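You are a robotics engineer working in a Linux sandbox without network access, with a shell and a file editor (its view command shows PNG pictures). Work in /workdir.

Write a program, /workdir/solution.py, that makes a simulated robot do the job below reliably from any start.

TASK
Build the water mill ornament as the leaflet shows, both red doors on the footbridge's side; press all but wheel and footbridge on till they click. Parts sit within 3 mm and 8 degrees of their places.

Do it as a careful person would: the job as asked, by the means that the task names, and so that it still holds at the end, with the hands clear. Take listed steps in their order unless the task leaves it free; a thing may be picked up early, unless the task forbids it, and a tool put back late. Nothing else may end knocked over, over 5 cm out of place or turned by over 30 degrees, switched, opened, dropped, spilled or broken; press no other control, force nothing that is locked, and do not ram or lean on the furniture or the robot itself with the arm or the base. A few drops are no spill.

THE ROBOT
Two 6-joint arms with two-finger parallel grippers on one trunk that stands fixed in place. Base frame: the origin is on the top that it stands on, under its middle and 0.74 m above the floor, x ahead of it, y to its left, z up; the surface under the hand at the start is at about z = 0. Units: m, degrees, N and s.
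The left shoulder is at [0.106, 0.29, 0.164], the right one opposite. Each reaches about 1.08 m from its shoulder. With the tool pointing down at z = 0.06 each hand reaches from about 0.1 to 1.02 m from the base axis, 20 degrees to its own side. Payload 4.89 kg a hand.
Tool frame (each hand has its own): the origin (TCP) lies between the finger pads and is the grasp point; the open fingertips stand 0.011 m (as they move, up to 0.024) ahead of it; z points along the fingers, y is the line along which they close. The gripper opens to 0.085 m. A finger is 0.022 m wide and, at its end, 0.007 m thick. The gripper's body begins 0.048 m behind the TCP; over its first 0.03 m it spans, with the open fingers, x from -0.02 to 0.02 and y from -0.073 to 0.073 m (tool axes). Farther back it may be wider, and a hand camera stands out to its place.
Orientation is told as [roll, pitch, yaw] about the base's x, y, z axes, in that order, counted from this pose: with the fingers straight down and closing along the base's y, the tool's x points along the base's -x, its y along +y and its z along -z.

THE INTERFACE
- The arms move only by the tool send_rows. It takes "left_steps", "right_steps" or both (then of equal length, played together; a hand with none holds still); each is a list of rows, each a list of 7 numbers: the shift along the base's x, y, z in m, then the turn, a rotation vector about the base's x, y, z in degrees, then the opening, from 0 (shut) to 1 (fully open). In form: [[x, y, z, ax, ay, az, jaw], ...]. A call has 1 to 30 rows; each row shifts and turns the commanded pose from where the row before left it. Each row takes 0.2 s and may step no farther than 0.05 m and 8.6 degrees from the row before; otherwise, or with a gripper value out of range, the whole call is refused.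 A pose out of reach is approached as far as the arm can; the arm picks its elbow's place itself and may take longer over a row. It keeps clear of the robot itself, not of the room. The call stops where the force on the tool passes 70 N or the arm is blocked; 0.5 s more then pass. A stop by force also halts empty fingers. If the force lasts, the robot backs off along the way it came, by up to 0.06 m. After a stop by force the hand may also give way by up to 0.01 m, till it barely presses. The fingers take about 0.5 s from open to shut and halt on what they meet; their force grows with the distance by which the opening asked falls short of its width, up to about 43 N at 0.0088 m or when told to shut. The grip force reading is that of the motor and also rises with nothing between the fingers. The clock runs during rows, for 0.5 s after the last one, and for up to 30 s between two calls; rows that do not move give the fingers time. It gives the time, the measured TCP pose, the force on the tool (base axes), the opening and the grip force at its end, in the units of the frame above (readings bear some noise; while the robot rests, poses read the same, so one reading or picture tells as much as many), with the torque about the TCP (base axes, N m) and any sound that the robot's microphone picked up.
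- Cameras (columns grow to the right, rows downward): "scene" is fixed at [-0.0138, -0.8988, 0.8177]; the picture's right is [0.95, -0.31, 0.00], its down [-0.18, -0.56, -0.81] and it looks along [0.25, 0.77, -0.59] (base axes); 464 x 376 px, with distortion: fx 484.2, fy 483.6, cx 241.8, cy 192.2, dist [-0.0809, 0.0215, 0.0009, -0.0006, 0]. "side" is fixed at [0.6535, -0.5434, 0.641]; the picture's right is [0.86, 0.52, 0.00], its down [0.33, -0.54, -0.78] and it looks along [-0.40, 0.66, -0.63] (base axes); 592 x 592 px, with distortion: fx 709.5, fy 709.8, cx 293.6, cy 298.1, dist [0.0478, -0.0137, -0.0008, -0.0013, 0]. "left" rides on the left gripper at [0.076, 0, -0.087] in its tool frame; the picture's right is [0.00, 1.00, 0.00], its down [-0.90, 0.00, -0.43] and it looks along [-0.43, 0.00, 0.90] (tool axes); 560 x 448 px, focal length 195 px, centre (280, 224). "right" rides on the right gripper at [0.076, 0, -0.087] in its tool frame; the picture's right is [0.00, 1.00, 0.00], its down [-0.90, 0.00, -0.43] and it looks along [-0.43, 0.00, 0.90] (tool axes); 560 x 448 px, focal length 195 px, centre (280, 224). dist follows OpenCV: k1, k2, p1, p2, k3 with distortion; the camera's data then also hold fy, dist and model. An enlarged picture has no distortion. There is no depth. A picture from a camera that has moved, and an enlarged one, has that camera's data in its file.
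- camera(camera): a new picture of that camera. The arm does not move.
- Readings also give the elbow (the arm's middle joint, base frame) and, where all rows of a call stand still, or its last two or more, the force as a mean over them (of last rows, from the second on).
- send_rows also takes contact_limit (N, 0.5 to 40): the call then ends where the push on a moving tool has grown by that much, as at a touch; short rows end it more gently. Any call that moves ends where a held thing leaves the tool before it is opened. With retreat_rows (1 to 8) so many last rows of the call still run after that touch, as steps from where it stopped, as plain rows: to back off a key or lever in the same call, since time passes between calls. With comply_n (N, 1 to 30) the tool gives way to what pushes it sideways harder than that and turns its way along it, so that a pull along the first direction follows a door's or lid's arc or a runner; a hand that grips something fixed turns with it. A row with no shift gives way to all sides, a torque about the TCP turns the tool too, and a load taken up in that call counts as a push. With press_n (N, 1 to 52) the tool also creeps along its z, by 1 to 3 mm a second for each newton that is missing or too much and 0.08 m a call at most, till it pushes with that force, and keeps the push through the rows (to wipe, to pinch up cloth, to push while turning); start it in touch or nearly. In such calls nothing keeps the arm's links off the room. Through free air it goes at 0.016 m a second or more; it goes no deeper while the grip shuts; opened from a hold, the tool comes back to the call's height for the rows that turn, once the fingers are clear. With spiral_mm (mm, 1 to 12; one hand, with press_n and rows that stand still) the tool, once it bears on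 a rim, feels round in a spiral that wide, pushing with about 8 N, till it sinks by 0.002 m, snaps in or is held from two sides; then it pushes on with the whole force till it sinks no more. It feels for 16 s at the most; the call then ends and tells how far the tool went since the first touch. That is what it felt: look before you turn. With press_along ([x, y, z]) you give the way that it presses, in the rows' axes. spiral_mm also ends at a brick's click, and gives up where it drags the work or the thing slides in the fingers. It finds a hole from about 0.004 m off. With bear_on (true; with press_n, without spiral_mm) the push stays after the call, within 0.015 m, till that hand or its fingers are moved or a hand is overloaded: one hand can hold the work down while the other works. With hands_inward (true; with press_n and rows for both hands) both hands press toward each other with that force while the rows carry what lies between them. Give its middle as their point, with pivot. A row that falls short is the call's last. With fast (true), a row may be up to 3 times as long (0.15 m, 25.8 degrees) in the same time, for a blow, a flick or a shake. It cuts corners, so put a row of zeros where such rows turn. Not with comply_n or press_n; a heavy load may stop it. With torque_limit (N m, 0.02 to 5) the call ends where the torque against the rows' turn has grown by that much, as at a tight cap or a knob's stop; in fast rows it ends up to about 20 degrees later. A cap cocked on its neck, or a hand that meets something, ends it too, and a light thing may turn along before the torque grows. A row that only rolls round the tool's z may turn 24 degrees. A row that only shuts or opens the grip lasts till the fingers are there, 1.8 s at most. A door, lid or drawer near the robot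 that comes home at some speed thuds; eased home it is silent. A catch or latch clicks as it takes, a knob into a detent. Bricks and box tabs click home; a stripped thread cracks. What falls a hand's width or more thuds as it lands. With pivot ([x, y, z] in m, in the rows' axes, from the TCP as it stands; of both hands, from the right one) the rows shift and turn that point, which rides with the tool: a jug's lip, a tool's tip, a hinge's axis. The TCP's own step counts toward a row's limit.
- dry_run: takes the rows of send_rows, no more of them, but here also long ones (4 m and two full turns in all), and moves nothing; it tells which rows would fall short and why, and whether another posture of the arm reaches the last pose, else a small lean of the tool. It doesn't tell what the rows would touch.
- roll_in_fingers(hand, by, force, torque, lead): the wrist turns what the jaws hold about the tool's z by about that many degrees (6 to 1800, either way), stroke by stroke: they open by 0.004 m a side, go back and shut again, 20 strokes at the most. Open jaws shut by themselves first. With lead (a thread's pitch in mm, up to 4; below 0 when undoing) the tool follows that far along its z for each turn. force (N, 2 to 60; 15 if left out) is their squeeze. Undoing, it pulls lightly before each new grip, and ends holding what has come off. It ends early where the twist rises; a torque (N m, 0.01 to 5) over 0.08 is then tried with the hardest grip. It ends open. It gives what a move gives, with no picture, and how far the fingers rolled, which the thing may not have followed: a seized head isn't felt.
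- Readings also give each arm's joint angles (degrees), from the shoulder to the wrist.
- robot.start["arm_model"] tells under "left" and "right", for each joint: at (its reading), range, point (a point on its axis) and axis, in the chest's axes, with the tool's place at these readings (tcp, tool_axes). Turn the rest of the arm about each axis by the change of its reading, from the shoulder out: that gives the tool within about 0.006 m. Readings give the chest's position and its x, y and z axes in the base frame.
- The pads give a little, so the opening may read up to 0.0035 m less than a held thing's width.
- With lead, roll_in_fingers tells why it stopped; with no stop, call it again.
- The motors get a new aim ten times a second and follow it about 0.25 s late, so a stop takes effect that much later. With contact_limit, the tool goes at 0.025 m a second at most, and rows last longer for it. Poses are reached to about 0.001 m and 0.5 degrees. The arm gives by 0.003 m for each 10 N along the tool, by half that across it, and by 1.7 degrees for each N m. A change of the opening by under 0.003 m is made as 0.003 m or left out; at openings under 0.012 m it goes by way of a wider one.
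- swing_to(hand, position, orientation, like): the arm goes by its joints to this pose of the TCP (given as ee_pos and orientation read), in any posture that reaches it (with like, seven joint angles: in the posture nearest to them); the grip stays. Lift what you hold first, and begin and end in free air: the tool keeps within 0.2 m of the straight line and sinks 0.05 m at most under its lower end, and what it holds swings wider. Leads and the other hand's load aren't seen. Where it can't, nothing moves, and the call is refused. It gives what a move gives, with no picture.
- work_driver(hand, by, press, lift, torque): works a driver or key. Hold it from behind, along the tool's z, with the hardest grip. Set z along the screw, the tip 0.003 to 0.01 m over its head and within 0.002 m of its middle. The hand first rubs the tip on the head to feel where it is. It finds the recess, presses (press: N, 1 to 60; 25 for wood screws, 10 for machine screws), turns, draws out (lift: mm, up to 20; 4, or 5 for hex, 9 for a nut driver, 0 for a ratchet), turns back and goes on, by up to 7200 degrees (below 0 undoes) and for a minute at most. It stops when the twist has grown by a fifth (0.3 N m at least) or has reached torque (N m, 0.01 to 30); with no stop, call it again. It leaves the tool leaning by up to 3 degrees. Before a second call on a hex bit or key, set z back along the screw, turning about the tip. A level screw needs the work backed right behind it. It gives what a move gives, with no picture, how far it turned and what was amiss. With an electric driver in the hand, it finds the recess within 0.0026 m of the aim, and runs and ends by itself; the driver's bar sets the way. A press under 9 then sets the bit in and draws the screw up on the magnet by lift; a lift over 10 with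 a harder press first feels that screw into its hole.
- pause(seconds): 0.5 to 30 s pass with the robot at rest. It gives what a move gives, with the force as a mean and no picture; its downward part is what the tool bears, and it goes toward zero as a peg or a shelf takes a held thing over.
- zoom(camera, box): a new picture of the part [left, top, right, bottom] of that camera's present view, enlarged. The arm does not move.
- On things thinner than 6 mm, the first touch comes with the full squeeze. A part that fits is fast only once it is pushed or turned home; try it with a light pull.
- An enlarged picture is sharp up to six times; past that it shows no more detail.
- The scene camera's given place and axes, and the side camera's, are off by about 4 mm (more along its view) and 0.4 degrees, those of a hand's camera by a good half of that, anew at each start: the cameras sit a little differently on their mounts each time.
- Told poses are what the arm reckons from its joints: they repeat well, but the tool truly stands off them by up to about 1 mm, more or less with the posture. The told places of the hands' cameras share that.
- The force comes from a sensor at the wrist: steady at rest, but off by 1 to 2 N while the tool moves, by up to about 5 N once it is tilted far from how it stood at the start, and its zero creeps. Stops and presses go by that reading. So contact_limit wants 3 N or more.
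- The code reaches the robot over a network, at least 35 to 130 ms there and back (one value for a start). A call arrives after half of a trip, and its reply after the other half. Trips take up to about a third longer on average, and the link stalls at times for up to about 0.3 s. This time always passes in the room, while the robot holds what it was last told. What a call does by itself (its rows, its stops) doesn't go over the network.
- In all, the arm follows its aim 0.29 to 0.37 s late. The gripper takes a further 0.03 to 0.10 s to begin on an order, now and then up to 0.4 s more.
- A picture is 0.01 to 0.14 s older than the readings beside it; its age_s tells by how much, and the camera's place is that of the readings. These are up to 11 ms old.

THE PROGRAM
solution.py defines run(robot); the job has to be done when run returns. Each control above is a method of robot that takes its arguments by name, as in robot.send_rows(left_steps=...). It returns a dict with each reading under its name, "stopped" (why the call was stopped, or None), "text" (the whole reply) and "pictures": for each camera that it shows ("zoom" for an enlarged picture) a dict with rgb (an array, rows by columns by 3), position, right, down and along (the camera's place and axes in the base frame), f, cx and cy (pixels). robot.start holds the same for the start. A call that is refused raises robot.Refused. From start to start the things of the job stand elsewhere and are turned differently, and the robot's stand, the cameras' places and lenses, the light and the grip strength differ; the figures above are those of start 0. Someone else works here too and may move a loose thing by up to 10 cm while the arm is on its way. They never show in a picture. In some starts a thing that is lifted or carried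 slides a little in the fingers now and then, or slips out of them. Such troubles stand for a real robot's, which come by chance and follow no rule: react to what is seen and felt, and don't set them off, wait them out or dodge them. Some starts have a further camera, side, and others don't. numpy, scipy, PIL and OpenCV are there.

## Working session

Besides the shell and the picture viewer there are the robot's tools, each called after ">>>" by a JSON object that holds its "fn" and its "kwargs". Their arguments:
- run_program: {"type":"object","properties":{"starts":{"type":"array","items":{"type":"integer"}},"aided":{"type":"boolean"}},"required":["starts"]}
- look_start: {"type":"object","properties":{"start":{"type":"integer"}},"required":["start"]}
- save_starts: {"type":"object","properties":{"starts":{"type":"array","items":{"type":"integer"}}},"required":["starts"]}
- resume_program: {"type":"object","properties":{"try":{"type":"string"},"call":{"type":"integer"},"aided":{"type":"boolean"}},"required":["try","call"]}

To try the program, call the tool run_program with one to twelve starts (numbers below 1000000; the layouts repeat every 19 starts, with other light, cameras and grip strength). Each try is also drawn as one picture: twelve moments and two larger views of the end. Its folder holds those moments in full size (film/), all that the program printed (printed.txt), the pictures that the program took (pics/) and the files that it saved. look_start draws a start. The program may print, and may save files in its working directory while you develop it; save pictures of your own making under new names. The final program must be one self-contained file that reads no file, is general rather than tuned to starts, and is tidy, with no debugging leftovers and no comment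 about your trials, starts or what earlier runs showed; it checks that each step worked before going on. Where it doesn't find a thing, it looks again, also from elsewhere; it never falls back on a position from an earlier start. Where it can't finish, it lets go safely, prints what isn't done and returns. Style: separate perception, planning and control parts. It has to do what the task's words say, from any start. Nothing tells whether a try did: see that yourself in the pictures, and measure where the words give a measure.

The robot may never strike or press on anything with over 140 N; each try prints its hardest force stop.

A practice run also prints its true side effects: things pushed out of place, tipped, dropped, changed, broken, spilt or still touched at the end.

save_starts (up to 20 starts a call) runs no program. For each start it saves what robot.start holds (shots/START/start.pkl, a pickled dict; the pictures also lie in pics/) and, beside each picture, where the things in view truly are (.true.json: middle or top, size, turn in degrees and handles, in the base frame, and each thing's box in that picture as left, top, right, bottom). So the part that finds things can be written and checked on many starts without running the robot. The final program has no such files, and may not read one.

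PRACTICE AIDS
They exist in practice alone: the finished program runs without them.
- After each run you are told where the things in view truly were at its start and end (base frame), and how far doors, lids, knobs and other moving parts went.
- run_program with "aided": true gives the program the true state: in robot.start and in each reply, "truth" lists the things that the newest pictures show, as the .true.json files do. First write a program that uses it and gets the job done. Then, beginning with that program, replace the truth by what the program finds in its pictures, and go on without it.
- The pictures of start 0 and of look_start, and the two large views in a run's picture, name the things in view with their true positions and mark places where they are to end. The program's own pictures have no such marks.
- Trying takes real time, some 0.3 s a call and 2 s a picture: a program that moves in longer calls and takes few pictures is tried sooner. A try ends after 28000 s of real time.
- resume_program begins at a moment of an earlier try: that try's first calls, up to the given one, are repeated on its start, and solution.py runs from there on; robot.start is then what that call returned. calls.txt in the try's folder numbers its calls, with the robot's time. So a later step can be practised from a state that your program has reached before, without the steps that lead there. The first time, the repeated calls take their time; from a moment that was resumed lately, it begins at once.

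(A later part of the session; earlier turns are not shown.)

```bash
cd /workdir; cat src/40_scene.py src/50_kin.py
```

```text
# ---------------------------------------------------------------------------
# Perception: finding things in an overview
# ---------------------------------------------------------------------------

Guess = collections.namedtuple("Guess", "pose oddity spread")
Verdict = collections.namedtuple("Verdict", "merit share pose spread")
AT_REST = freedom((1.5, 1.5, 0.01), (0.02, 0.02, 3))
ROUGHLY = freedom((2, 2, 0.5), (1.5, 1.5, 3))
ANYHOW = freedom((2, 2, 2), (5, 5, 3))
BOARD_ASTRAY = freedom((3, 3, 0.05), (0.01, 0.01, 0.5))
SHRINK = 3


class Whereabouts(dict):
    """The poses of the parts that have been found."""

    def __missing__(self, part):
        raise Setback(f"the {part.name} is not in sight")


class Scene:
    """What is known of the things on the table."""

    def __init__(self):
        self.board = self.leaflet = None
        self.clutter = []
        self.poses, self.exact = Whereabouts(), set()
        self.built, self.clicked = [], set()
        self.misses = collections.defaultdict(list)  # where a close look has not found a part

    def seat(self, part):
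        return self.poses[BASE] @ Pose(np.multiply(part.seat, MM), turn(EZ, part.twist))

    def place(self, part, pose, exact=False):
        """Notes a new pose; what is built on the base goes along with it."""
        self.poses[part] = pose
        (self.exact.add if exact else self.exact.discard)(part)
        self.poses.update({built: self.seat(built) for built in self.built if BASE in self.poses})

    def forget(self, part):
        """Drops a pose that has proved wrong; without the base, what is built on it has none either."""
        for lost in [part] + (self.built if part is BASE else []):
            self.poses.pop(lost, None)
            self.exact.discard(lost)
        if part in self.built:
            self.built.remove(part)

    def knows_all_but(self, left_out):
        return all(part in self.poses for part in [BASE, WHEEL_REST] + STEPS if part is not left_out)

    def loose_parts(self):
        return [part for part in STEPS if part in self.poses and part not in self.built]

    def parts(self, *left_out):
        return [(part.shape, pose) for part, pose in self.poses.items() if part not in left_out]

    def fixtures(self):
        return [(TRUNK, Pose()), (WALLS, Pose(self.board.p)), (BOARD, self.board), (LEAFLET, self.leaflet)] + self.clutter

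    def bodies(self, *left_out):
        return self.fixtures() + self.parts(*left_out)

    def tallest(self, *left_out):
        """Height of the tallest part; what is built counts even while the base's place is unknown."""
        tops = [pose(shape.corners)[:, 2].max() for shape, pose in self.parts(*left_out)]
        return max([0.08] + tops + [BOARD_TOP + part.seat[2] * MM + part.shape.high[2] for part in self.built])

    def board_margin(self, points):
        """How far inside the board's edges these points lie."""
        return (BOARD.high - np.abs(self.board.inverse()(points)))[..., :2].min(-1)

    def floor(self, part, point):
        """Height of what a part whose middle is over this point would lie on."""
        if part is not BASE and BASE in self.poses:
            over = self.poses[BASE].inverse()(point) * [1, 1, 0] + 0.5 * ROCK_TOP * MM * EZ
            if BASE.shape.distances(over[None])[0] < 0:
                return self.poses[BASE](over * [1, 1, 2])[2]
        return BOARD_TOP if self.board_margin(point) > -3 * MM or part is BASE else 0.0

    def set_down(self, part, attitude, point):
        """The part's pose when it lies in that attitude with its middle over the point."""
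        pose = Pose(point - attitude @ part.shape.middle, attitude)
        return pose.shifted((self.floor(part, point) - pose(part.shape.corners)[:, 2].min()) * EZ)

    def lying_flat(self, base):
        return self.set_down(BASE, turn(EZ, heading(base.R[:, 0])), base(BASE.shape.middle))

    def misfit(self, part):
        """Distance and angle between a part and its seat."""
        pose, seat = self.poses[part], self.seat(part)
        if part.axle is not None and not part.leafy:
            axles = pose.R @ part.axle, seat.R @ part.axle
            return pose.gap(seat)[0], min(angle_between(axles[0], same @ axles[1]) for same in part.same)
        return min((pose.gap(seat @ Pose(R=same)) for same in part.same), key=lambda gap: gap[1])

    def is_seated(self, part):
        """Parts that click stand a little proud until they are pressed."""
        distance, angle = self.misfit(part)
        return distance < (4.0 if part.push else 2.2) * MM and angle < 6


def find_tint(view):
    """The board's hue in this camera's pictures: the bluest that covers a good part of the picture."""
    hues = view.hues[view.rgb[..., 1] > 40]
    counts, levels, _ = np.histogram2d(*hues.T, bins=100, range=[(-0.5, 0.5)] * 2)
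    common = levels[np.argwhere(49 * ndimage.uniform_filter(counts, 7) > 0.03 * view.rgb[..., 1].size)]
    if not len(common):
        raise Setback("the board is not in sight")
    tint = common[np.argmax(common @ [-1, 1])]
    for _ in range(3):
        tint = np.median(hues[np.linalg.norm(hues - tint, axis=1) < 0.06], 0)
    return tint


def find_board(view):
    """The board's pose, its y axis pointing away from the robot."""
    mask = cv2.morphologyEx(np.uint8(view.likeness("board") > 0.5), cv2.MORPH_OPEN, np.ones((3, 3)))
    labels, _ = ndimage.label(mask)
    sizes = np.bincount(labels[labels > 0], minlength=2)
    points = view.at_height(np.argwhere(sizes[labels] > 0.1 * sizes.max())[:, ::-1], BOARD_TOP)[:, :2]
    points = points[np.linalg.norm(points - np.median(points, 0), axis=1) < 1.4 * BOARD.radius]
    centre, sides, angle = cv2.minAreaRect(np.float32(points))
    if np.abs(np.sort(sides)[::-1] - 2 * BOARD.high[:2]).max() > 0.03:
        raise Setback("the board is not wholly in sight")
    yaw = (angle + (90 if sides[0] < sides[1] else 0)) % 180 - 180
    return fit_pose(BOARD, Pose((*centre, 0), turn(EZ, yaw)), [view], BOARD_ASTRAY)[0]


def find_leaflet(view, board):
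    """The pose of the leaflet's foot, the line beyond the board where the paper begins; None if there is none."""
    step = 1.5 * MM
    grid = np.dstack([*np.meshgrid(np.arange(-0.33, 0.33, step), np.arange(0.14, 0.3, step)), np.zeros((107, 440))])
    found = []
    for yaw in range(-8, 9):
        frame = board @ Pose(R=turn(EZ, yaw))
        paper = sample(view.likeness("paper"), view.pixels(frame(grid)))
        rise = ndimage.uniform_filter(paper[2:] - paper[:-2], (1, round(2 * LEAFLET.high[0] / step)), mode="constant")
        row, column = np.unravel_index(rise.argmax(), rise.shape)
        found.append((rise.max(), frame @ Pose(grid[row + 1, column])))
    strength, pose = max(found, key=first)
    return pose if strength > 0.2 else None


def refit_fixtures(scene, view):
    scene.board = fit_pose(BOARD, scene.board, [view], BOARD_ASTRAY)[0]
    scene.leaflet = find_leaflet(view, scene.board) or scene.leaflet


def find_clutter(view, board):
    """Mounds that stand for whatever large, coloured things lie beside the board."""
    step = 3 * MM
    across, along = np.meshgrid(np.arange(-0.6, 0.6, step), np.arange(-0.2, 0.25, step))
    grid = board(np.dstack([across, along, 0 * along]))
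    plain = np.max([view.likeness(paint) for paint in ("table", "board", "rock", "grey")], 0)
    odd = (sample(plain, view.pixels(grid)) < 0.1) & (np.abs(across) > BOARD.high[0] + 0.01)
    odd[odd] = view.shows(grid[odd])
    labels, count = ndimage.label(ndimage.binary_opening(odd, np.ones((3, 3))))
    mounds = []
    for foot in (grid[labels == label] for label in range(1, count + 1)):
        if len(foot) * step ** 2 > 0.006:
            foot = foot[ConvexHull(foot[:, :2]).vertices]
            top = (foot + foot.mean(0)) / 2 + 0.09 * EZ
            mounds.append((Shape([Solid(np.vstack([foot, top]) / MM)], spacing=6.0), Pose()))
    return mounds


def shrunk(image):
    return cv2.resize(image, None, fx=1 / SHRINK, fy=1 / SHRINK, interpolation=cv2.INTER_AREA)


def paint_patches(part, view):
    """How much a patch of the part's paint and size stands out from its surroundings, and that size in pixels."""
    likeness = shrunk(view.likeness("water" if part is BASE else part.shape.solids[0].paint))
    size = min(0.3 * part.shape.radius, 0.012) * view.f / view.camera.p[2] / SHRINK
    return blurred(likeness, size) - 1.3 * blurred(likeness, 3 * size), size


def edge_patches(part, view, scene):
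    """How thick the straight edges lie that nothing known accounts for, the more where the part's paint shows; and the scale."""
    known = np.zeros(view.rgb.shape[:2], np.uint8)
    pixels = lambda points: np.int32(np.clip(view.pixels(points), -9000, 9000))
    for shape, pose in view.screens + scene.clutter + [(LEAFLET, scene.leaflet), (BOARD, scene.board)]:
        if shape in (BOARD, BASE.shape):
            ends = [edge[:2] for solid in shape.solids for edge in solid.edges] + [line[:2] for line in shape.lines]
            cv2.polylines(known, pixels(pose(ends)), False, 1)
        else:
            for solid in shape.solids:
                cv2.fillConvexPoly(known, cv2.convexHull(pixels(pose(solid.corners))), 1)
    free = cv2.dilate(known, np.ones((11, 11))) == 0
    across, down = view.slopes
    straightness = np.hypot(*(blurred(term.sum(2) * free, 3) for term in (across ** 2 - down ** 2, 2 * across * down)))
    edges = np.clip(np.sqrt(straightness) / 3 - 1, 0, 1)
    size = 0.4 * part.shape.radius * view.f / view.camera.p[2] / SHRINK
    paint = blurred(shrunk(view.likeness(part.shape.solids[0].paint) * free), size)
    return blurred(shrunk(edges), size) * (0.15 + paint) * 6, size


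def likely_places(part, view, scene, standout, size):
    """The few points on the table where a map of the picture has its highest peaks."""
    peaks = np.argwhere((standout == ndimage.maximum_filter(standout, int(4 * size) | 1)) & (standout > 0.05))
    pixels = (peaks[np.argsort(-standout[tuple(peaks.T)]), ::-1] + 0.5) * SHRINK
    pixels, half = pixels[view.inside(pixels, 2 * size * SHRINK)], min(part.shape.high - part.shape.low) / 2
    points = [view.at_height(pixel, scene.floor(part, view.at_height(pixel, 2 * BOARD_TOP + half)) + half) for pixel in pixels]
    points = np.reshape(points, (-1, 3))
    plausible = in_sight(points, view.camera.p, view.screens + scene.fixtures()) & (scene.board_margin(points) > -0.3)
    for miss in scene.misses[part]:
        plausible &= np.linalg.norm(points - miss, axis=1) > 0.03
    return points[plausible][:3]


def slide(part, pose, view, reach):
    """How well the picture's colours bear out the best level shift of a pose, and the shifted pose."""
    shifts = reach * np.array(list(itertools.product(np.linspace(-1, 1, 9), np.linspace(-1, 1, 9), [0])))
    evidence = paint_match(part.shape, pose, view, shifts, skip=3)[0].sum(0)
    return evidence.max(), pose.shifted(shifts[evidence.argmax()])


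def guesses_at(part, points, view, scene):
    """The poses at rest near these points that suit the colours best, each with how unusual it is."""
    radius, found = part.shape.radius, []
    for point, rest in itertools.product(points, part.rests if part in STEPS else part.rests[:1]):
        _, pose = max((slide(part, scene.set_down(part, spin @ rest, point), view, 0.35 * radius)
                       for spin in turns(EZ, 24)), key=first)
        evidence, pose = max((slide(part, pose.turned(turn(EZ, yaw), pose(part.shape.middle)), view, 0.08 * radius)
                              for yaw in (-5, 0, 5)), key=first)
        found.append((evidence, scene.set_down(part, pose.R, pose(part.shape.middle))))
    guesses = [Guess(pose, 0.0 if part.axle is EZ or (pose.R[2, 2] > 0.99 and part is not WHEEL) else 0.08, AT_REST)
               for evidence, pose in sorted(found, key=first, reverse=True)[:5] if evidence > 0]
    if part is WHEEL and WHEEL_REST in scene.poses:
        cradled = scene.poses[WHEEL_REST] @ WHEEL_ON_REST
        guesses += [Guess(Pose(cradled.p, turn(EZ, heading(cradled.R[:, k]))), 0.0, ANYHOW) for k in (0, 1)]
    return guesses


def odd_guesses_at(part, point, views, scene):
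    """Poses near a point, each with another side up, for a part that has fallen and may lean on something."""
    height = scene.floor(part, point) + min(part.shape.high - part.shape.low) / 2 + 4 * MM
    middle = views[0].at_height(views[0].pixels(point), height) if len(views) == 1 else np.r_[point[:2], height]
    twins, poses = [same @ spin for same in part.same for spin in part.spins], []
    for pose in search_anyhow(part.shape, middle, views):
        if len(poses) < 4 and all(angle_between(pose.R[2], twin @ other.R[2]) > 12 for other in poses for twin in twins):
            poses.append(pose)
    return [Guess(pose, 0.14, freedom(1.2, 2.5)) for pose in poses]


def best_guess(part, guesses, views):
    """The verdict on the guess that the views bear out best, once fitted to them; None if they bear out none."""
    fits = [(guess, *fit_pose(part.shape, guess.pose, views, guess.spread)) for guess in guesses]
    tallies = [np.sum(paint_tally(part.shape, pose, views), 1) for _, pose, _ in fits]
    verdicts = [Verdict(share + 0.5 * evidence / max(area for _, area in tallies) - guess.oddity, share, pose, guess.spread)
                for (guess, pose, share), (evidence, area) in zip(fits, tallies)
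                if is_borne_out(share, evidence / (area + 20 * MM ** 2))]
    return max(verdicts, key=first, default=None)


def is_borne_out(share, colours):
    return share > 0.14 and colours > -0.45 and share + 0.25 * colours > 0.29


def locate(part, view, scene):
    """The part's pose, or None where the overview does not show it."""
    places = likely_places(part, view, scene, *paint_patches(part, view))
    guesses = [guess._replace(spread=ROUGHLY) for guess in guesses_at(part, places, view, scene)]
    best = best_guess(part, guesses, [view])
    if best is None and part in STEPS:
        places = likely_places(part, view, scene, *edge_patches(part, view, scene))
        best = best_guess(part, [guess for place in places for guess in odd_guesses_at(part, place, [view], scene)], [view])
    return best and best.pose


def still_there(part, pose, view):
    """False where the overview shows the part's place and the part is not in it."""
    evidence, area = np.sum(paint_tally(part.shape, pose, [view]), 1)
    if area < 0.25 * part.shape.radius ** 2:
        return True
    better, _ = slide(part, pose, view, 0.012)
    return evidence > 0 and evidence > better - 0.3 * area


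def revise(scene, view, parts):
    """Brings what is known of these parts up to date with an overview."""
    for part in parts:
        if part in scene.poses and part not in scene.clicked:
            if not still_there(part, scene.poses[part], view.among(scene.parts(part))):
                scene.forget(part)
    for part in parts:
        if part not in scene.poses and part not in scene.built:
            pose = locate(part, view.among(scene.parts()), scene)
            if pose:
                scene.place(part, pose)


def mount_from_base(scene, views, mount):
    """The camera's place on the hand, the base's pose, and whether it lay flat, which fixes the heights."""
    views = [view.among((part.shape, scene.poses[part]) for part in scene.built) for view in views]
    pose, _ = fit_pose(BASE.shape, scene.poses[BASE], views[:1], freedom((4, 4, 3), (3, 3, 1.5)))
    found, pose = fit_mount(BASE.shape, pose, views, mount, freedom((4, 4, 3), (2, 2, 2)))
    flat = angle_between(pose.R[:, 2], EZ) < 1.2
    if flat:
        found, pose = fit_mount(BASE.shape, scene.lying_flat(pose), views, mount, freedom((3, 3, 0.05), (0.05, 0.05, 2)))
    for view in views:
        view.camera = view.tool @ found
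    if min(refine_pose(BASE.shape, pose, [view], freedom(0.3, 0.2))[1] for view in views) < 0.22:
        scene.forget(BASE)
        raise Setback("the views of the base do not agree")
    return found, pose, flat


def identify(part, views, scene):
    """The part's exact pose from close views of its known place, and whether the way round is certain."""
    known = scene.poses[part]
    guesses = [Guess(known, 0.1, ANYHOW)] + guesses_at(part, [known(part.shape.middle)], views[0], scene)
    best = best_guess(part, guesses, views)
    if part is not BASE and (best is None or best.share < 0.45):
        best = best_guess(part, guesses + odd_guesses_at(part, known(part.shape.middle), views, scene), views)
    if best is None:
        return None, False
    verdicts = []
    for alike in part.alike:
        twin = best.pose @ Pose().turned(alike, part.shape.middle)
        pose, share = fit_pose(part.shape, twin, views, best.spread)
        evidence, area = paint_tally(part.shape, pose, views)
        weakest = (evidence / (area + 40 * MM ** 2)).min()
        verdicts.append((share + (weakest if len(area) > 1 else 0), weakest, pose))
    (merit, weakest, pose), *others = sorted(verdicts, key=first, reverse=True)
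    if part.leafy:
        pose = with_leaves_fitted(part, pose, views)
    may_lie_on_its_mark = abs(pose.R[2, 2]) < 0.9
    return pose, not others or (merit > others[0][0] + 0.08 and weakest > (-0.1 if may_lie_on_its_mark else 0))


def with_leaves_fitted(part, pose, views):
    """The plant's pose, turned about its stem to suit the leaves."""
    for spins in (np.arange(0, 360, 6), np.arange(-9, 9.1, 1)):
        poses = [pose @ Pose(R=turn(EZ, spin)) for spin in spins]
        scores = np.array([paint_tally(part.shape, turned, views)[0].sum() for turned in poses])
        pose = poses[ndimage.gaussian_filter1d(scores, 1.0).argmax()]
    return pose


def pinpoint(part, pose, view):
    """A known pose, put right sideways by one close view; None if the part is no longer there."""
    spread = freedom((1.5, 1.5, 0.01), (0.01, 0.01, 0.8))
    near, far = refine_pose(part.shape, pose, [view], spread), fit_pose(part.shape, pose, [view], spread)
    found, share = far if far[1] > near[1] + 0.04 else near
    fits = is_borne_out(share, 1.0 if part is BASE else agreement(part.shape, found, [view]))
    return found if fits and found.gap(pose)[0] < 4.5 * MM else None


def has_gone(part, pose, view):
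    """Whether the view shows the bare board where the part was."""
    points = pose(part.shape.swatches.points[::4])
    points = points[view.shows(points)]
    return len(points) > SWATCHES / 16 and sample(view.likeness("board"), view.pixels(points)[None]).mean() > 0.6


def as_gripped(grip, held):
    """A part's pose in the tool's frame once the pads have centred and squared it."""
    middle = held(grip.tool.backed(-0.7 * fingertip(grip.width * MM)).p)
    return held.turned(swing(held.R @ grip.tool.R[:, 1], EY), middle).shifted(-middle[1] * EY)


def between_pads(part, grip, held):
    pad = np.array(list(itertools.product(np.arange(-10, 11, 2), [grip.width / 2 - 1.5], np.arange(-36, 0, 2)))) * MM
    return part.shape.distances(held.inverse()(pad + fingertip(grip.width * MM) * EZ)).min() < 0


def place_in_hand(part, grip, held, view):
    """Where a gripped part sits in the hand: as it was taken, unless the picture clearly shows it has slid."""
    pose, into_tool, closing = view.tool @ held, view.tool.inverse(), view.tool.R[:, 1]
    across = unit(np.cross(closing, EZ))
    up = np.cross(across, closing)
    spread = freedom((0.5, 0.2, 2.0), (0.3, 4.0, 0.3), np.c_[across, closing, up])
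    starts = [pose.shifted(-drop * up) for drop in np.arange(0, 0.04, 4 * MM)]
    fits = [refine_pose(part.shape, pose, [view], freedom(0.25, 0.4))]
    fits += [fit_pose(part.shape, start, [view], spread) for start in starts if between_pads(part, grip, into_tool @ start)]
    tallies = np.array([np.sum(paint_tally(part.shape, found, [view]), 1)
                        / np.sum((found(part.shape.middle) - view.camera.p) ** 2) for found, _ in fits])
    merits = [share for _, share in fits] + tallies[:, 0] / max(tallies[:, 1].max(), 1e-6)
    return into_tool @ fits[merits.argmax()][0] if merits.max() > merits[0] + 0.13 else held
# ---------------------------------------------------------------------------
# Planning: the arm's kinematics
# ---------------------------------------------------------------------------

DOWN = np.diag([-1.0, 1.0, -1.0])
CAMERA_AXES = turn(EY, -25.5) @ turn(EZ, 90)
ARM_FOOT = np.array([0.06, -0.42, 0.164])
UPPER_ARM, FOREARM, SIDEWAYS, WRIST, HAND = 0.425, 0.392, 0.134, 0.100, 0.242


def tool_turn(yaw, pitch=0.0):
    """The tool's axes; a positive pitch leans its back away from its camera."""
    return turn(EZ, yaw) @ turn(EY, pitch) @ DOWN


def solve_arm(hand, tool):
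    """Joint angles (elbow up) and the arm's bends from the table to the wrist, or None out of reach."""
    mirror = np.array([1.0, -1.0 if hand == "left" else 1.0, 1.0])
    along, across = tool.R[:, 2] * mirror, tool.R[:, 0] * mirror
    wrist = tool.p * mirror - HAND * along - ARM_FOOT
    radius = np.hypot(wrist[0], wrist[1])
    if radius < SIDEWAYS + 0.03:
        return None
    pan = np.arctan2(wrist[1], wrist[0]) - np.arcsin(SIDEWAYS / radius)
    out, side = np.array([np.cos(pan), np.sin(pan), 0]), np.array([-np.sin(pan), np.cos(pan), 0])
    dip = np.arctan2(-along @ out, -along[2])
    link = np.cos(dip) * out - np.sin(dip) * EZ
    knuckle = wrist - WRIST * link
    bend = ((knuckle @ out) ** 2 + knuckle[2] ** 2 - UPPER_ARM ** 2 - FOREARM ** 2) / (2 * UPPER_ARM * FOREARM)
    if not -0.95 < bend < 0.99:
        return None
    elbow = np.arccos(bend)
    lift = np.arctan2(knuckle @ out, knuckle[2]) - np.arctan2(FOREARM * np.sin(elbow), UPPER_ARM + FOREARM * bend)
    roll = np.arctan2(-link @ (tool.R[:, 1] * -mirror * mirror[1]), -link @ across)
    angles = np.degrees([pan, lift, elbow, lift + elbow - dip, np.arccos(along @ side), roll])
    joint = UPPER_ARM * (np.sin(lift) * out + np.cos(lift) * EZ)
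    bends = [-ARM_FOOT * EZ, 0 * side, 0.138 * side, joint + 0.138 * side, joint, knuckle - 0.127 * side, knuckle, wrist]
    return angles, (bends + ARM_FOOT) * mirror


def is_cramped(tool, bends):
    """Whether the hand or the wrist would meet their own arm, or the elbow the trunk."""
    fingers, wrist = tool(hand_shape(85).skin[::8]), chain([*bends[5:], tool.backed(0.2).p])
    upper_arm, forearm = chain(bends[:4]), chain(bends[4:6])
    return (cdist(fingers, upper_arm).min() < 0.1 or cdist(wrist, upper_arm).min() < 0.17
            or cdist(fingers, forearm).min() < 0.066 or TRUNK.distances(chain(bends[2:5])).min() < 0.07)


def lean_and_yaw(R):
    lean = swing(-EZ, R[:, 2])
    return Rotation.from_matrix(lean).as_rotvec(), heading((lean.T @ R @ DOWN)[:, 0])


def straight_path(hand, start, goal, step, turn_step):
    """Poses from start to goal, turning the way round that the wrist's roll allows; None if there is none."""
    (lean0, yaw0), (lean1, yaw1) = lean_and_yaw(start.R), lean_and_yaw(goal.R)
    short = (yaw1 - yaw0 + 180) % 360 - 180
    for sweep in sorted((short, short - 360, short + 360), key=abs):
        degrees = abs(sweep) + np.degrees(np.linalg.norm(lean1 - lean0))
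        count = int(np.ceil(max(1, np.linalg.norm(goal.p - start.p) / step, degrees / turn_step)))
        path = [Pose(start.p + (goal.p - start.p) * t,
                     Rotation.from_rotvec(lean0 + (lean1 - lean0) * t).as_matrix() @ tool_turn(yaw0 + sweep * t))
                for t in np.linspace(0, 1, count + 1)]
        arms = [solve_arm(hand, pose) for pose in path]
        if None not in arms:
            rolls = np.array([angles[5] for angles, _ in arms])
            if np.abs(np.diff(rolls)).max() < 90 and np.abs(rolls).max() < 174.5:
                return path
    return None


def path_through(hand, poses, step=0.04, turn_step=7.5):
    legs = [straight_path(hand, a, b, step, turn_step) for a, b in zip(poses, poses[1:])]
    return None if None in legs else poses[:1] + [pose for leg in legs for pose in leg[1:]]
```

```bash
cd /workdir; cat src/55_plan.py
```

```text
# ---------------------------------------------------------------------------
# Planning: grips, places to put things, viewpoints and paths
# ---------------------------------------------------------------------------

HANDS = ("right", "left")
PARKED = {"left": Pose((0.42, 0.31, 0.6), DOWN), "right": Pose((0.42, -0.31, 0.6), DOWN)}
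LOOKOUT, STANDOFF, HOVER = 0.38, 0.07, 0.036
COMFORT, LIMB_RADIUS, HEADROOM = 4 * MM, 0.056, 0.015
LOAD_ROOM, CARRY_STEP = 0.02, 0.012
STEEPEST_LEAN, LONGEST_TURN = 61, 114
GOOD_GRIP, FAIR_GRIP, POOR_GRIP = 7.5, 9, 16  # costs
BARRED = 1e6
PATIENCE = 20000  # tool poses that one search may test

# `tool` is the tool's pose in the part's frame while the part is at `start`; `width` and `gap` are in mm.
Grip = collections.namedtuple("Grip", "cost start tool width gap")
Move = collections.namedtuple("Move", "cost hand part grip goal")
# The shut fingertips bear on the part at the pose `tool` and draw it along by `shift`.
Drag = collections.namedtuple("Drag", "hand part tool shift")


@functools.lru_cache(maxsize=None)
def parked_arm(hand):
    """Bodies that stand for an arm while it waits."""
    bends = solve_arm(hand, PARKED[hand])[1] / MM
    cube = np.array(list(itertools.product((-55, 55), repeat=3)))
    links = [Solid(np.vstack([a + cube, b + cube])) for a, b in zip(bends, bends[1:])]
    return [(Shape(links, spacing=12.0), Pose()), (hand_shape(85), PARKED[hand])]


@functools.lru_cache(maxsize=None)
def pad_places(shape, pinch):
    """Every way to lay the pads on a pinch: tool axes, fingertips' middle, cost, and a label for near-equal ways."""
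    ranges, closing = np.array([pinch.x, pinch.y, pinch.z], float), np.eye(3)[pinch.axis]
    half = np.diff(ranges)[:, 0] / 2 * (1 - closing)
    patch = np.unique(list(itertools.product(*np.linspace(-half, half, 15).T)), axis=0)
    patch = patch[shape.distances((patch + ranges[:, 0] + half) * MM) < MM]
    rows = []
    for number, spin in enumerate(turns(closing, 48)):
        along = spin @ np.roll(closing, 1)
        across = np.cross(closing, along)
        u, w = patch @ across, patch @ along
        sides = 2.0 * np.arange(-int(u.max() / 2) - 3, int(u.max() / 2) + 4)
        side, depth = (grid.reshape(-1, 1) for grid in np.meshgrid(sides, np.arange(w.min() + 2, w.max() + 12, 0.5)))
        touched = (np.abs(u - side) < 9.5) & (w < depth - 1.5) & (w > depth - 36)
        share = touched / np.maximum(touched.sum(1, keepdims=True), 1)
        mean_u, mean_w = share @ u, share @ w
        span = np.sqrt(12 * np.maximum(share @ (u * u + w * w) - mean_u ** 2 - mean_w ** 2, 0))
        side, depth = side[:, 0], depth[:, 0]
        cost = 20 / (span + 0.1) + 0.05 * np.abs(mean_u - side) + 0.04 * np.hypot(mean_u, mean_w) + 0.015 * (depth - w.min())
        label = (number * 40 + np.rint(side / 6) + 20) * 40 + np.rint(depth / 4) + 20
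        tips = (ranges.mean(1) + side[:, None] * across + depth[:, None] * along) * MM
        axes = np.broadcast_to(np.c_[across, closing, along], (len(tips), 3, 3))
        rows.append([column[span > 3.5] for column in (axes, tips, cost + pinch.cost, label)])
    return [np.concatenate(column) for column in zip(*rows)]


def levelled(part, pose):
    """Equal poses of a round part in which its pinches lie level; the pose itself for other parts."""
    if part.axle is None:
        return [pose]
    up = pose.R[2]
    if abs(up @ part.axle) > 0.85:
        return [pose @ Pose(R=spin) for spin in part.spins]
    x = unit(np.cross(part.axle, up))
    return [pose @ Pose(R=np.c_[x, np.cross(EZ, x), EZ] if part.axle is EZ else np.c_[x, EY, np.cross(x, EY)])]


def attitude_for(part, start, rest):
    """The attitude in which a part taken at the start is left to lie; after a long turn it drops the last bit by itself."""
    excess = angle_between(rest[2], start.R[2]) - LONGEST_TURN
    if 0 < excess < 17:
        rest = rest @ turn(np.cross(start.R[2], rest[2]), excess)
    return Pose(R=rest) if part.leafy else levelled(part, Pose(R=rest))[0]


def grips_between(part, start, goal, seating):
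    """Grips that keep the fingers off the floor and the hand steep enough at both poses, best first, the worse thinned out."""
    grips = []
    for pinch, pose in itertools.product(part.pinches, levelled(part, start)):
        axes, tips, cost, labels = pad_places(part.shape, pinch)
        width = float(np.diff((pinch.x, pinch.y, pinch.z)[pinch.axis])[0])
        if part.leafy:  # the leaves stay as they lie; it is the pads that go round the foot
            spin, pose = start.R.T @ pose.R, start
            axes, tips = spin @ axes, tips @ spin.T
        for end, seated in ((pose, False), (goal, seating)):
            rise = end.R[2] @ axes
            lean = np.degrees(np.arccos(np.clip(-rise[:, 2], -1, 1)))
            height = (tips @ end.R[2] - (part.shape.corners @ end.R[2]).min()) / MM
            height -= np.abs(rise[:, :2]) @ [11, width / 2 + 12]
            cost = cost + (lean / (14 if seated else 35)) ** 2 + BARRED * ((lean > STEEPEST_LEAN) | (height < 1.1))
            cost = cost + (0.25 * np.maximum(5 - height, 0) if seated else 0.15 * np.maximum(2.5 - height, 0))
        order = np.flatnonzero(cost < POOR_GRIP)
        order = order[np.argsort(cost[order])]
        for k in order[np.unique(labels[order], return_index=True)[1]]:
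            tool = Pose(tips[k], axes[k]).backed(fingertip(width * MM))
            grips += [Grip(cost[k] + extra, pose, tool @ Pose(R=flip), width, gap)
                      for flip in turns(EZ, 2) for gap, extra in ((5, 0.0), (2.5, 0.7))]
    grips.sort(key=first)
    return grips[:1200] + grips[1200::5]


@functools.lru_cache(maxsize=None)
def waystations(part, stops):
    """The attitudes from which the part can be turned to suit its seat, if it is set down so many times in between."""
    def leads_on(start):
        if stops == 0:
            return any(grip.cost < GOOD_GRIP for grip in grips_between(part, start, Pose(), True))
        return any(grips_between(part, start, attitude_for(part, start, rest), False) for rest in waystations(part, stops - 1))
    return [rest for rest in part.attitudes if leads_on(Pose(R=rest))]


def fingertip_poses(part, pose):
    """Tool poses in which the shut fingertips rest on top of a lying part."""
    surface = pose(part.shape.swatches.points)
    spots = [np.mean(part.pinches[0][1:4], 1) * MM, part.shape.middle] if part.leafy else [part.shape.middle]
    for spot, pitch, yaw in itertools.product(pose(spots), (0, 20, -20, 35, -35), range(0, 360, 30)):
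        under = (np.abs((surface - spot) @ turn(EZ, yaw))[:, :2] < (11 * MM, 7 * MM)).all(1)
        top = surface[under, 2].max(initial=spot[2]) + 5 * MM * abs(np.sin(np.radians(pitch)))
        yield Pose((*spot[:2], top), tool_turn(yaw, pitch)).backed(fingertip(0.0))


def raised(tool):
    return Pose((*tool.p[:2], max(tool.p[2], 0.24)), tool.R)


def has_slack(hand, tool):
    """Whether the arm is short enough of its limits to come and go there."""
    arms = [solve_arm(hand, pose) for pose in (tool, raised(tool))]
    return all(arm is not None and 22 < arm[0][2] < 156 and abs(arm[0][5]) < 170 for arm in arms)


def level_way(start, goal):
    """Level poses on the board, evenly spaced from the start's place and heading to the goal's."""
    yaw = heading(start.R[:, 0])
    sweep = (heading(goal.R[:, 0]) - yaw + 180) % 360 - 180
    return [Pose((*(start.p + share * (goal.p - start.p))[:2], BOARD_TOP), turn(EZ, yaw + share * sweep))
            for share in np.linspace(0, 1, 7)]


def skimming(path, start, goal, clear):
    """A path let down as far as it stays clear, so that a load that slips has not far to fall."""
    heights = []
    for tool in path:
        while clear(tool.shifted(-0.01 * EZ)):
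            tool = tool.shifted(-0.01 * EZ)
        heights.append(tool.p[2])
    heights[0], heights[-1] = max(heights[0], start.p[2]), max(heights[-1], goal.p[2])
    steps_away = np.abs(np.subtract.outer(*[np.arange(len(path))] * 2))
    heights = (heights - CARRY_STEP * np.maximum(steps_away - 1, 0)).max(1)
    return [Pose((*tool.p[:2], min(height, tool.p[2])), tool.R) for tool, height in zip(path, heights)]


class Planner:
    """Chooses among the ways to do a thing in the scene as it is known."""

    def __init__(self, scene):
        self.scene = scene
        self.hand = HANDS[0]
        self.mishaps = []
        self.patience = PATIENCE

    @property
    def hands_by_turn(self):
        """The working hand, then the idle one."""
        return HANDS if self.hand == HANDS[0] else HANDS[::-1]

    def reaches(self, hand, tool, bodies, berth=0.045):
        """Whether the arm can take this pose with its links clear of everything and its hand clear of the other arm."""
        arm = solve_arm(hand, tool)
        if arm is None or arm[1][5:, 2].min() < LIMB_RADIUS + 0.02 or is_cramped(tool, arm[1]):
            return False
        idle, limbs = parked_arm(HANDS[hand == HANDS[0]]), chain(arm[1][4:])
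        return (all(shape.distance(pose.inverse()(limbs), LIMB_RADIUS) >= LIMB_RADIUS for shape, pose in bodies + idle)
                and separation(hand_shape(85), tool, idle, berth) >= berth)

    def strain(self, hand, tool, shut, wide, bodies):
        """The cost of working at a tool pose, with the fingers between two openings (mm)."""
        self.patience -= 1
        shut, wide = hand_shape(round(shut)), hand_shape(round(wide))
        tests = ((wide, tool), (shut, tool), (wide, tool.backed(STANDOFF / 2)), (wide, tool.backed(STANDOFF)))
        if not has_slack(hand, tool) or any(clearance(*test, bodies, 1 * MM) < 0.8 * MM for test in tests):
            return BARRED
        if not all(has_slack(hand, pose) and self.reaches(hand, pose, bodies) for pose in (tool, tool.backed(STANDOFF), raised(tool))):
            return BARRED
        room = clearance(wide, tool.shifted(COMFORT * EZ), bodies, COMFORT)
        repeats = sum(hand == other and np.all(np.less(tool.gap(pose), (0.075, 15))) for other, pose in self.mishaps)
        return 0.9 * (COMFORT - room) / MM + 2.5 * repeats

    def grip_strain(self, hand, grip, pose, bodies):
        return self.strain(hand, pose @ grip.tool, grip.width, grip.width + 2 * grip.gap, bodies)

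    def pick_strain(self, hand, part, grip, bodies):
        own = clearance(hand_shape(round(grip.width + 2)), grip.start @ grip.tool, [(part.shape, grip.start)], MM)
        return self.grip_strain(hand, grip, grip.start, bodies) if own > 0.6 * MM else BARRED

    def has_room(self, part, grip, tool):
        """Whether the hand, with the part sitting in it as it now does, fits at this pose."""
        hand = hand_shape(round(grip.width + 2 * grip.gap))
        return solve_arm(self.hand, tool) is not None and clearance(hand, tool, self.scene.bodies(part), MM) > -0.5 * MM

    def best_move(self, part, grips, goals, bodies, picks, onward=lambda goal: True):
        """The cheapest way to take a part with one of the grips to one of the goals; `picks` keeps what is tested."""
        best, goals = Move(BARRED, None, part, None, None), list(goals)
        for grip, hand in itertools.product(grips, self.hands_by_turn):
            if grip.cost > best.cost - 0.6 or self.patience < 0 or not goals:
                break
            cost = grip.cost + (0 if hand == self.hand else 4)
            if cost < best.cost and (hand, id(grip)) not in picks:
                picks[hand, id(grip)] = self.pick_strain(hand, part, grip, bodies)
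            cost += picks.get((hand, id(grip)), BARRED)
            for swivel, goal in sorted(((grip.start.gap(goal)[1] / 400, goal) for goal in goals if cost < best.cost), key=first):
                total = cost + swivel + (self.grip_strain(hand, grip, goal, bodies) if cost + swivel < best.cost else 0)
                if total < best.cost and onward(goal):
                    best = Move(total, hand, part, grip, goal)
                elif total < best.cost:
                    goals.remove(goal)
        return best if best.hand else None

    def free_spots(self, part, start, bodies, count=4):
        """Points on the board with room round them, best first."""
        grid = np.array(list(itertools.product(np.arange(-0.26, 0.261, 0.02), np.arange(-0.1, 0.101, 0.02), [0.015])))
        points = self.scene.board(grid)
        room = np.min([shape.distances(pose.inverse()(points)) for shape, pose in bodies if shape is not BOARD], 0)
        away = np.linalg.norm(points - start.p, axis=1) + 2 * np.abs(grid[:, 0])
        cost = np.where(room > part.shape.radius + 0.008, away - 12 * np.minimum(room, part.shape.radius + 0.05), BARRED)
        spots = []
        while len(spots) < count and cost.min() < BARRED:
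            spots.append(points[cost.argmin()])
            cost[np.linalg.norm(points - spots[-1], axis=1) < 0.06] = BARRED
        return spots

    def put_aside(self, part, start, bodies, rests, onward=lambda goal: True, keep_off=()):
        """A move that leaves the part at a free spot, in the first of these attitudes that works."""
        for rest in rests:
            attitude = attitude_for(part, start, rest)
            options, picks = grips_between(part, start, attitude, False), {}
            for spot in self.free_spots(part, start, bodies + list(keep_off)) if options else ():
                goals = [self.scene.set_down(part, spin @ attitude.R, spot) for spin in turns(EZ, 12)]
                move = self.best_move(part, options, goals, bodies, picks, functools.cache(onward))
                if move:
                    return move
        return None

    def route(self, part, start, bodies, stops, limit=FAIR_GRIP):
        """The first move of a way to the part's seat that sets it down so many times in between."""
        if stops == 0:
            seats = [self.scene.seat(part) @ Pose(R=same) for same in part.same]
            grips = [grip for grip in grips_between(part, start, seats[0], True) if grip.cost < limit]
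            return self.best_move(part, grips, seats, bodies, {})
        onward = lambda goal: self.route(part, goal, bodies, stops - 1)
        return self.put_aside(part, start, bodies, waystations(part, stops - 1), onward)

    def afresh(self, search, *arguments, **options):
        self.patience = PATIENCE
        return search(*arguments, **options)

    def next_move(self, part):
        """The next move towards seating a part; it may be one that first makes room."""
        start, seat, bodies = self.scene.poses[part], self.scene.seat(part), self.scene.bodies(part)
        loose = [other for other in self.scene.loose_parts() if other is not part]
        covered = separation(part.shape, seat, [(other.shape, self.scene.poses[other]) for other in loose], 3 * MM) < 3 * MM
        if covered or not self.afresh(self.route, part, seat, bodies, 0, POOR_GRIP):
            return self.make_room(part, seat, loose)
        if self.can_take(part, start, bodies):
            for stops, limit in ((0, FAIR_GRIP), (1, FAIR_GRIP), (2, FAIR_GRIP), (0, POOR_GRIP)):
                move = self.afresh(self.route, part, start, bodies, stops, limit)
                if move:
                    return move
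            move = self.clear_away(part, [])
        else:
            hemmed_in = self.can_take(part, start, self.scene.bodies(part, *loose))
            move = None if hemmed_in else next(self.drags(part), None)
        return move or self.make_room(part, start, loose)

    def can_take(self, part, pose, bodies):
        grips = grips_between(part, pose, attitude_for(part, pose, pose.R), False)
        return any(self.pick_strain(hand, part, grip, bodies) < BARRED for grip in grips for hand in HANDS)

    def make_room(self, part, pose, loose):
        """A move that takes the nearest of the loose parts away from a part's pose."""
        nearness = lambda other: other.shape.distances(self.scene.poses[other].inverse()(pose(part.shape.skin))).min()
        for other in sorted(loose, key=nearness)[:3]:
            if nearness(other) < 0.06:
                move = self.clear_away(other, [(other.shape, self.scene.poses[other]), (part.shape, pose)])
                move = move or next(self.drags(other), None)
                if move:
                    return move
        raise Setback(f"no way to take the {part.name}")

    def drags(self, part):
        """Ways to draw a part along the floor to where it can be gripped, the shortest first."""
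        pose, bodies = self.scene.poses[part], self.scene.bodies(part)
        corners, middle = pose(part.shape.corners), pose(part.shape.middle)
        others = np.vstack([at(shape.skin) for shape, at in bodies])
        others = others[(others[:, 2] > corners[:, 2].min() + 3 * MM) & (others[:, 2] < corners[:, 2].max())]
        rim = ConvexHull(corners[:, :2]).equations
        gap = lambda shift: ((others - shift)[:, :2] @ rim[:, :2].T + rim[:, 2]).max(1).min(initial=0.03)
        touches = [(hand, tool) for hand in self.hands_by_turn for tool in fingertip_poses(part, pose)
                   if self.strain(hand, tool, 0, 0, bodies) < 5]
        for length in (0.015, 0.03, 0.06, 0.12, 0.2):
            shifts = [length * spin @ self.scene.board.R[:, 0] for spin in turns(EZ, 16)]
            for shift in sorted(shifts, key=lambda shift: -gap(shift) - 0.1 * self.scene.board_margin(middle + shift))[:6]:
                way = np.linspace(0, 1, 2 + round(length / 0.01))[:, None] * shift
                free = (Drag(hand, part, tool, shift) for hand, tool in touches
                        if all(self.strain(hand, tool.shifted(step), 0, 0, bodies) < 5 for step in way[1:]))
                drag = min(map(gap, way)) > min(gap(0 * shift), 0) - MM and next(free, None)
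                if drag and self.can_take(part, pose.shifted(shift), bodies):
                    yield drag

    def clear_away(self, part, keep_off):
        return self.afresh(self.put_aside, part, self.scene.poses[part], self.scene.bodies(part), part.attitudes, keep_off=keep_off)

    def way_down(self, load):
        """Where the part in the hand can be left."""
        part, grip = load.part, load.grip._replace(tool=load.held.inverse())
        rests = sorted([grip.start.R] + part.attitudes, key=lambda rest: angle_between(rest[2], grip.start.R[2]))
        bodies = self.scene.bodies(part)
        for rest, spot in itertools.product(rests, self.free_spots(part, grip.start, bodies)):
            goals = [self.scene.set_down(part, spin @ rest, spot) for spin in turns(EZ, 12)]
            cost, goal = min(((self.grip_strain(self.hand, grip, goal, bodies), goal) for goal in goals), key=first)
            if cost < BARRED:
                return goal
        raise Setback(f"nowhere to put the {part.name} down")

    def pressing_pose(self, part):
        """The hand, and its pose with the fingertips on the seated part."""
        push, pose, options = part.push, self.scene.poses[part], []
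        for hand, yaw, pitch in itertools.product(HANDS, push.headings, (0, 7, -7, 14, -14, 21, -21)):
            tool = Pose(pose(np.multiply(push.point, MM)), tool_turn(heading(pose.R[:, 0]) + yaw, pitch))
            tool = tool.backed(fingertip(push.opening * MM))
            cost = (pitch / 10) ** 2 + (0 if hand == self.hand else 4) + abs(lean_and_yaw(tool.R)[1]) / 200
            options.append((cost, hand, tool))
        best = (BARRED, None, None)
        for cost, hand, tool in sorted(options, key=first):
            if cost < best[0]:
                cost += self.strain(hand, tool, push.opening, push.opening, self.scene.bodies(part))
                best = min(best, (cost, hand, tool), key=first)
        if best[1] is None:
            raise Setback(f"no way to press the {part.name}")
        return best[1:]

    def base_is_borne(self, pose, margin):
        """Whether the board lies under every point at which the base is pressed."""
        points = [(0, 0, 0)] + [part.seat for part in STEPS if part.push and part not in self.scene.clicked]
        return self.scene.board_margin(pose(np.multiply(points, MM))).min() > margin

    def base_move(self):
        """A low slide that brings the base onto the board, or a move that clears its way."""
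        start, fixed = self.scene.poses[BASE], self.scene.bodies(BASE, *STEPS)
        loose = self.scene.loose_parts()
        things = [(part.shape, self.scene.poses[part]) for part in loose] + [body for body in fixed if body[0] is not BOARD]
        points = [pose(shape.skin[::3]) for shape, pose in things]
        points = [np.vstack([own[own[:, 2] < 0.08], [9, 9, 0]]) * [1, 1, 0] for own in points]
        firsts, points = np.cumsum([0] + [len(own) for own in points[:-1]]), np.vstack(points)
        rim = ConvexHull(BASE.shape.corners[:, :2]).equations
        gaps = lambda pose: np.minimum.reduceat((pose.inverse()(points)[:, :2] @ rim[:, :2].T + rim[:, 2]).max(1), firsts)
        tight, options = np.minimum(gaps(level_way(start, start)[0]) - 1 * MM, 6 * MM), []
        for x, y, yaw in itertools.product(np.arange(-0.15, 0.181, 0.01), np.arange(-0.12, 0.121, 0.02), range(-90, 91, 10)):
            goal = Pose(start.p + (x, y, 0), turn(EZ, heading(start.R[:, 0]) + yaw))
            if self.base_is_borne(goal, 0.018):
                way = level_way(start, goal)[1:]
                room = np.array([gaps(pose) for pose in way])
                blocked = (room.min(0) < tight) | (room[-1] < 10 * MM)
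                if not blocked[len(loose):].any():
                    crowding = np.clip(0.03 - room[-1], 0, 0.02).sum()
                    options.append((np.hypot(x, y) + abs(yaw) / 1200 + 0.08 * blocked.sum() + crowding, way, blocked))
        for _, way, blocked in sorted(options, key=first)[:40]:
            if blocked.any():
                move = self.clear_away(loose[blocked.argmax()], [(BASE.shape, pose) for pose in way])
            else:
                grips = grips_between(BASE, start, way[-1], True)
                move = self.afresh(self.best_move, BASE, grips, way[-1:], self.scene.bodies(BASE), {})
            if move:
                return move
        raise Setback("no way to bring the base onto the board")

    def viewpoint(self, mount, tool, part, bearing):
        """A tool pose from which the camera sees the part from above and about that bearing."""
        pose, bodies = self.scene.poses[part], self.scene.bodies(part)
        middle, options = pose(part.shape.middle), []
        for off, out, up in itertools.product((0, 20, -20, 40, -40, 70, -70), (0.13, 0.08), (0.25, 0.3)):
            eye = middle + turn(EZ, bearing + off) @ EX * out + up * EZ
            hidden = 1 - in_sight(pose(part.shape.swatches.points[::20]) + MM * EZ, eye, bodies).mean()
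            for R in (tool_turn(yaw) for yaw in range(0, 360, 30)):
                view = Pose(eye - R @ mount.p, R)
                x, y, z = (view @ mount).inverse()(middle)
                if abs(x / z) < 0.9 and -0.8 < y / z < 0.05:
                    cost = abs(off) / 25 - 25 * (out - up) + 8 * hidden + tool.gap(view)[1] / 150
                    options.append((cost, view))
        return next((view for _, view in sorted(options, key=first) if self.is_free(view)), None)

    def round_views(self, mount, point):
        """Upright tool poses, a quarter turn apart, that have the camera nearly over the point."""
        tools = []
        for yaw in (0, 90, 180, -90):
            options = [Pose(point + height * EZ + R @ (0.05 * EX - mount.p * [1, 1, 0]), R) for height in np.arange(0.13, 0.3, 0.03)
                       for R in (tool_turn(yaw), tool_turn(yaw + 20), tool_turn(yaw - 20))]
            tools += itertools.islice(filter(self.is_free, options), 1)
        return tools

    def is_free(self, tool):
        """Whether the working hand has ample room at this pose."""
        bodies = self.scene.bodies()
        return (has_slack(self.hand, tool) and self.reaches(self.hand, tool, bodies)
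                and clearance(hand_shape(85), tool, bodies, HEADROOM) >= HEADROOM
                and not any(hand == self.hand and tool.gap(pose)[0] < 0.03 for hand, pose in self.mishaps))

    def crossing(self, start, goal, opening_mm, load):
        """Poses from above the start to above the goal that clear everything."""
        bodies = self.scene.bodies(load and load.part)
        riders = [(hand_shape(opening_mm), Pose(), 0.008)] + ([(load.part.shape, load.held, LOAD_ROOM)] if load else [])
        ceiling = self.scene.tallest(load and load.part) + HEADROOM + (0.02 if load else 0.0)
        lowest = lambda tool: min((tool @ at)(shape.corners)[:, 2].min() for shape, at, _ in riders)
        clear = lambda tool: (all(clearance(shape, tool @ at, bodies, room) >= room for shape, at, room in riders)
                              and self.reaches(self.hand, tool, bodies, 0.025))
        centre = self.scene.board.p
        for height in np.arange(0.1, 0.42, 0.02):
            ends = [Pose((*end.p[:2], max(height, end.p[2])), end.R) for end in (start, goal)]
            detours = [[]] + [[Pose((*centre[:2], height + 0.03), tool_turn(lean_and_yaw(end.R)[1])) for end in ends]]
            for via in detours if min(map(lowest, ends)) > ceiling else ():
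                path = path_through(self.hand, [ends[0]] + via + [ends[1]], *((CARRY_STEP, 5) if load else ()))
                if path and min(map(lowest, path)) > ceiling and all(map(clear, path[1:-1])):
                    return skimming(path, start, goal, clear) if load and self.scene.knows_all_but(load.part) else path
        raise Setback("no clear path")
```

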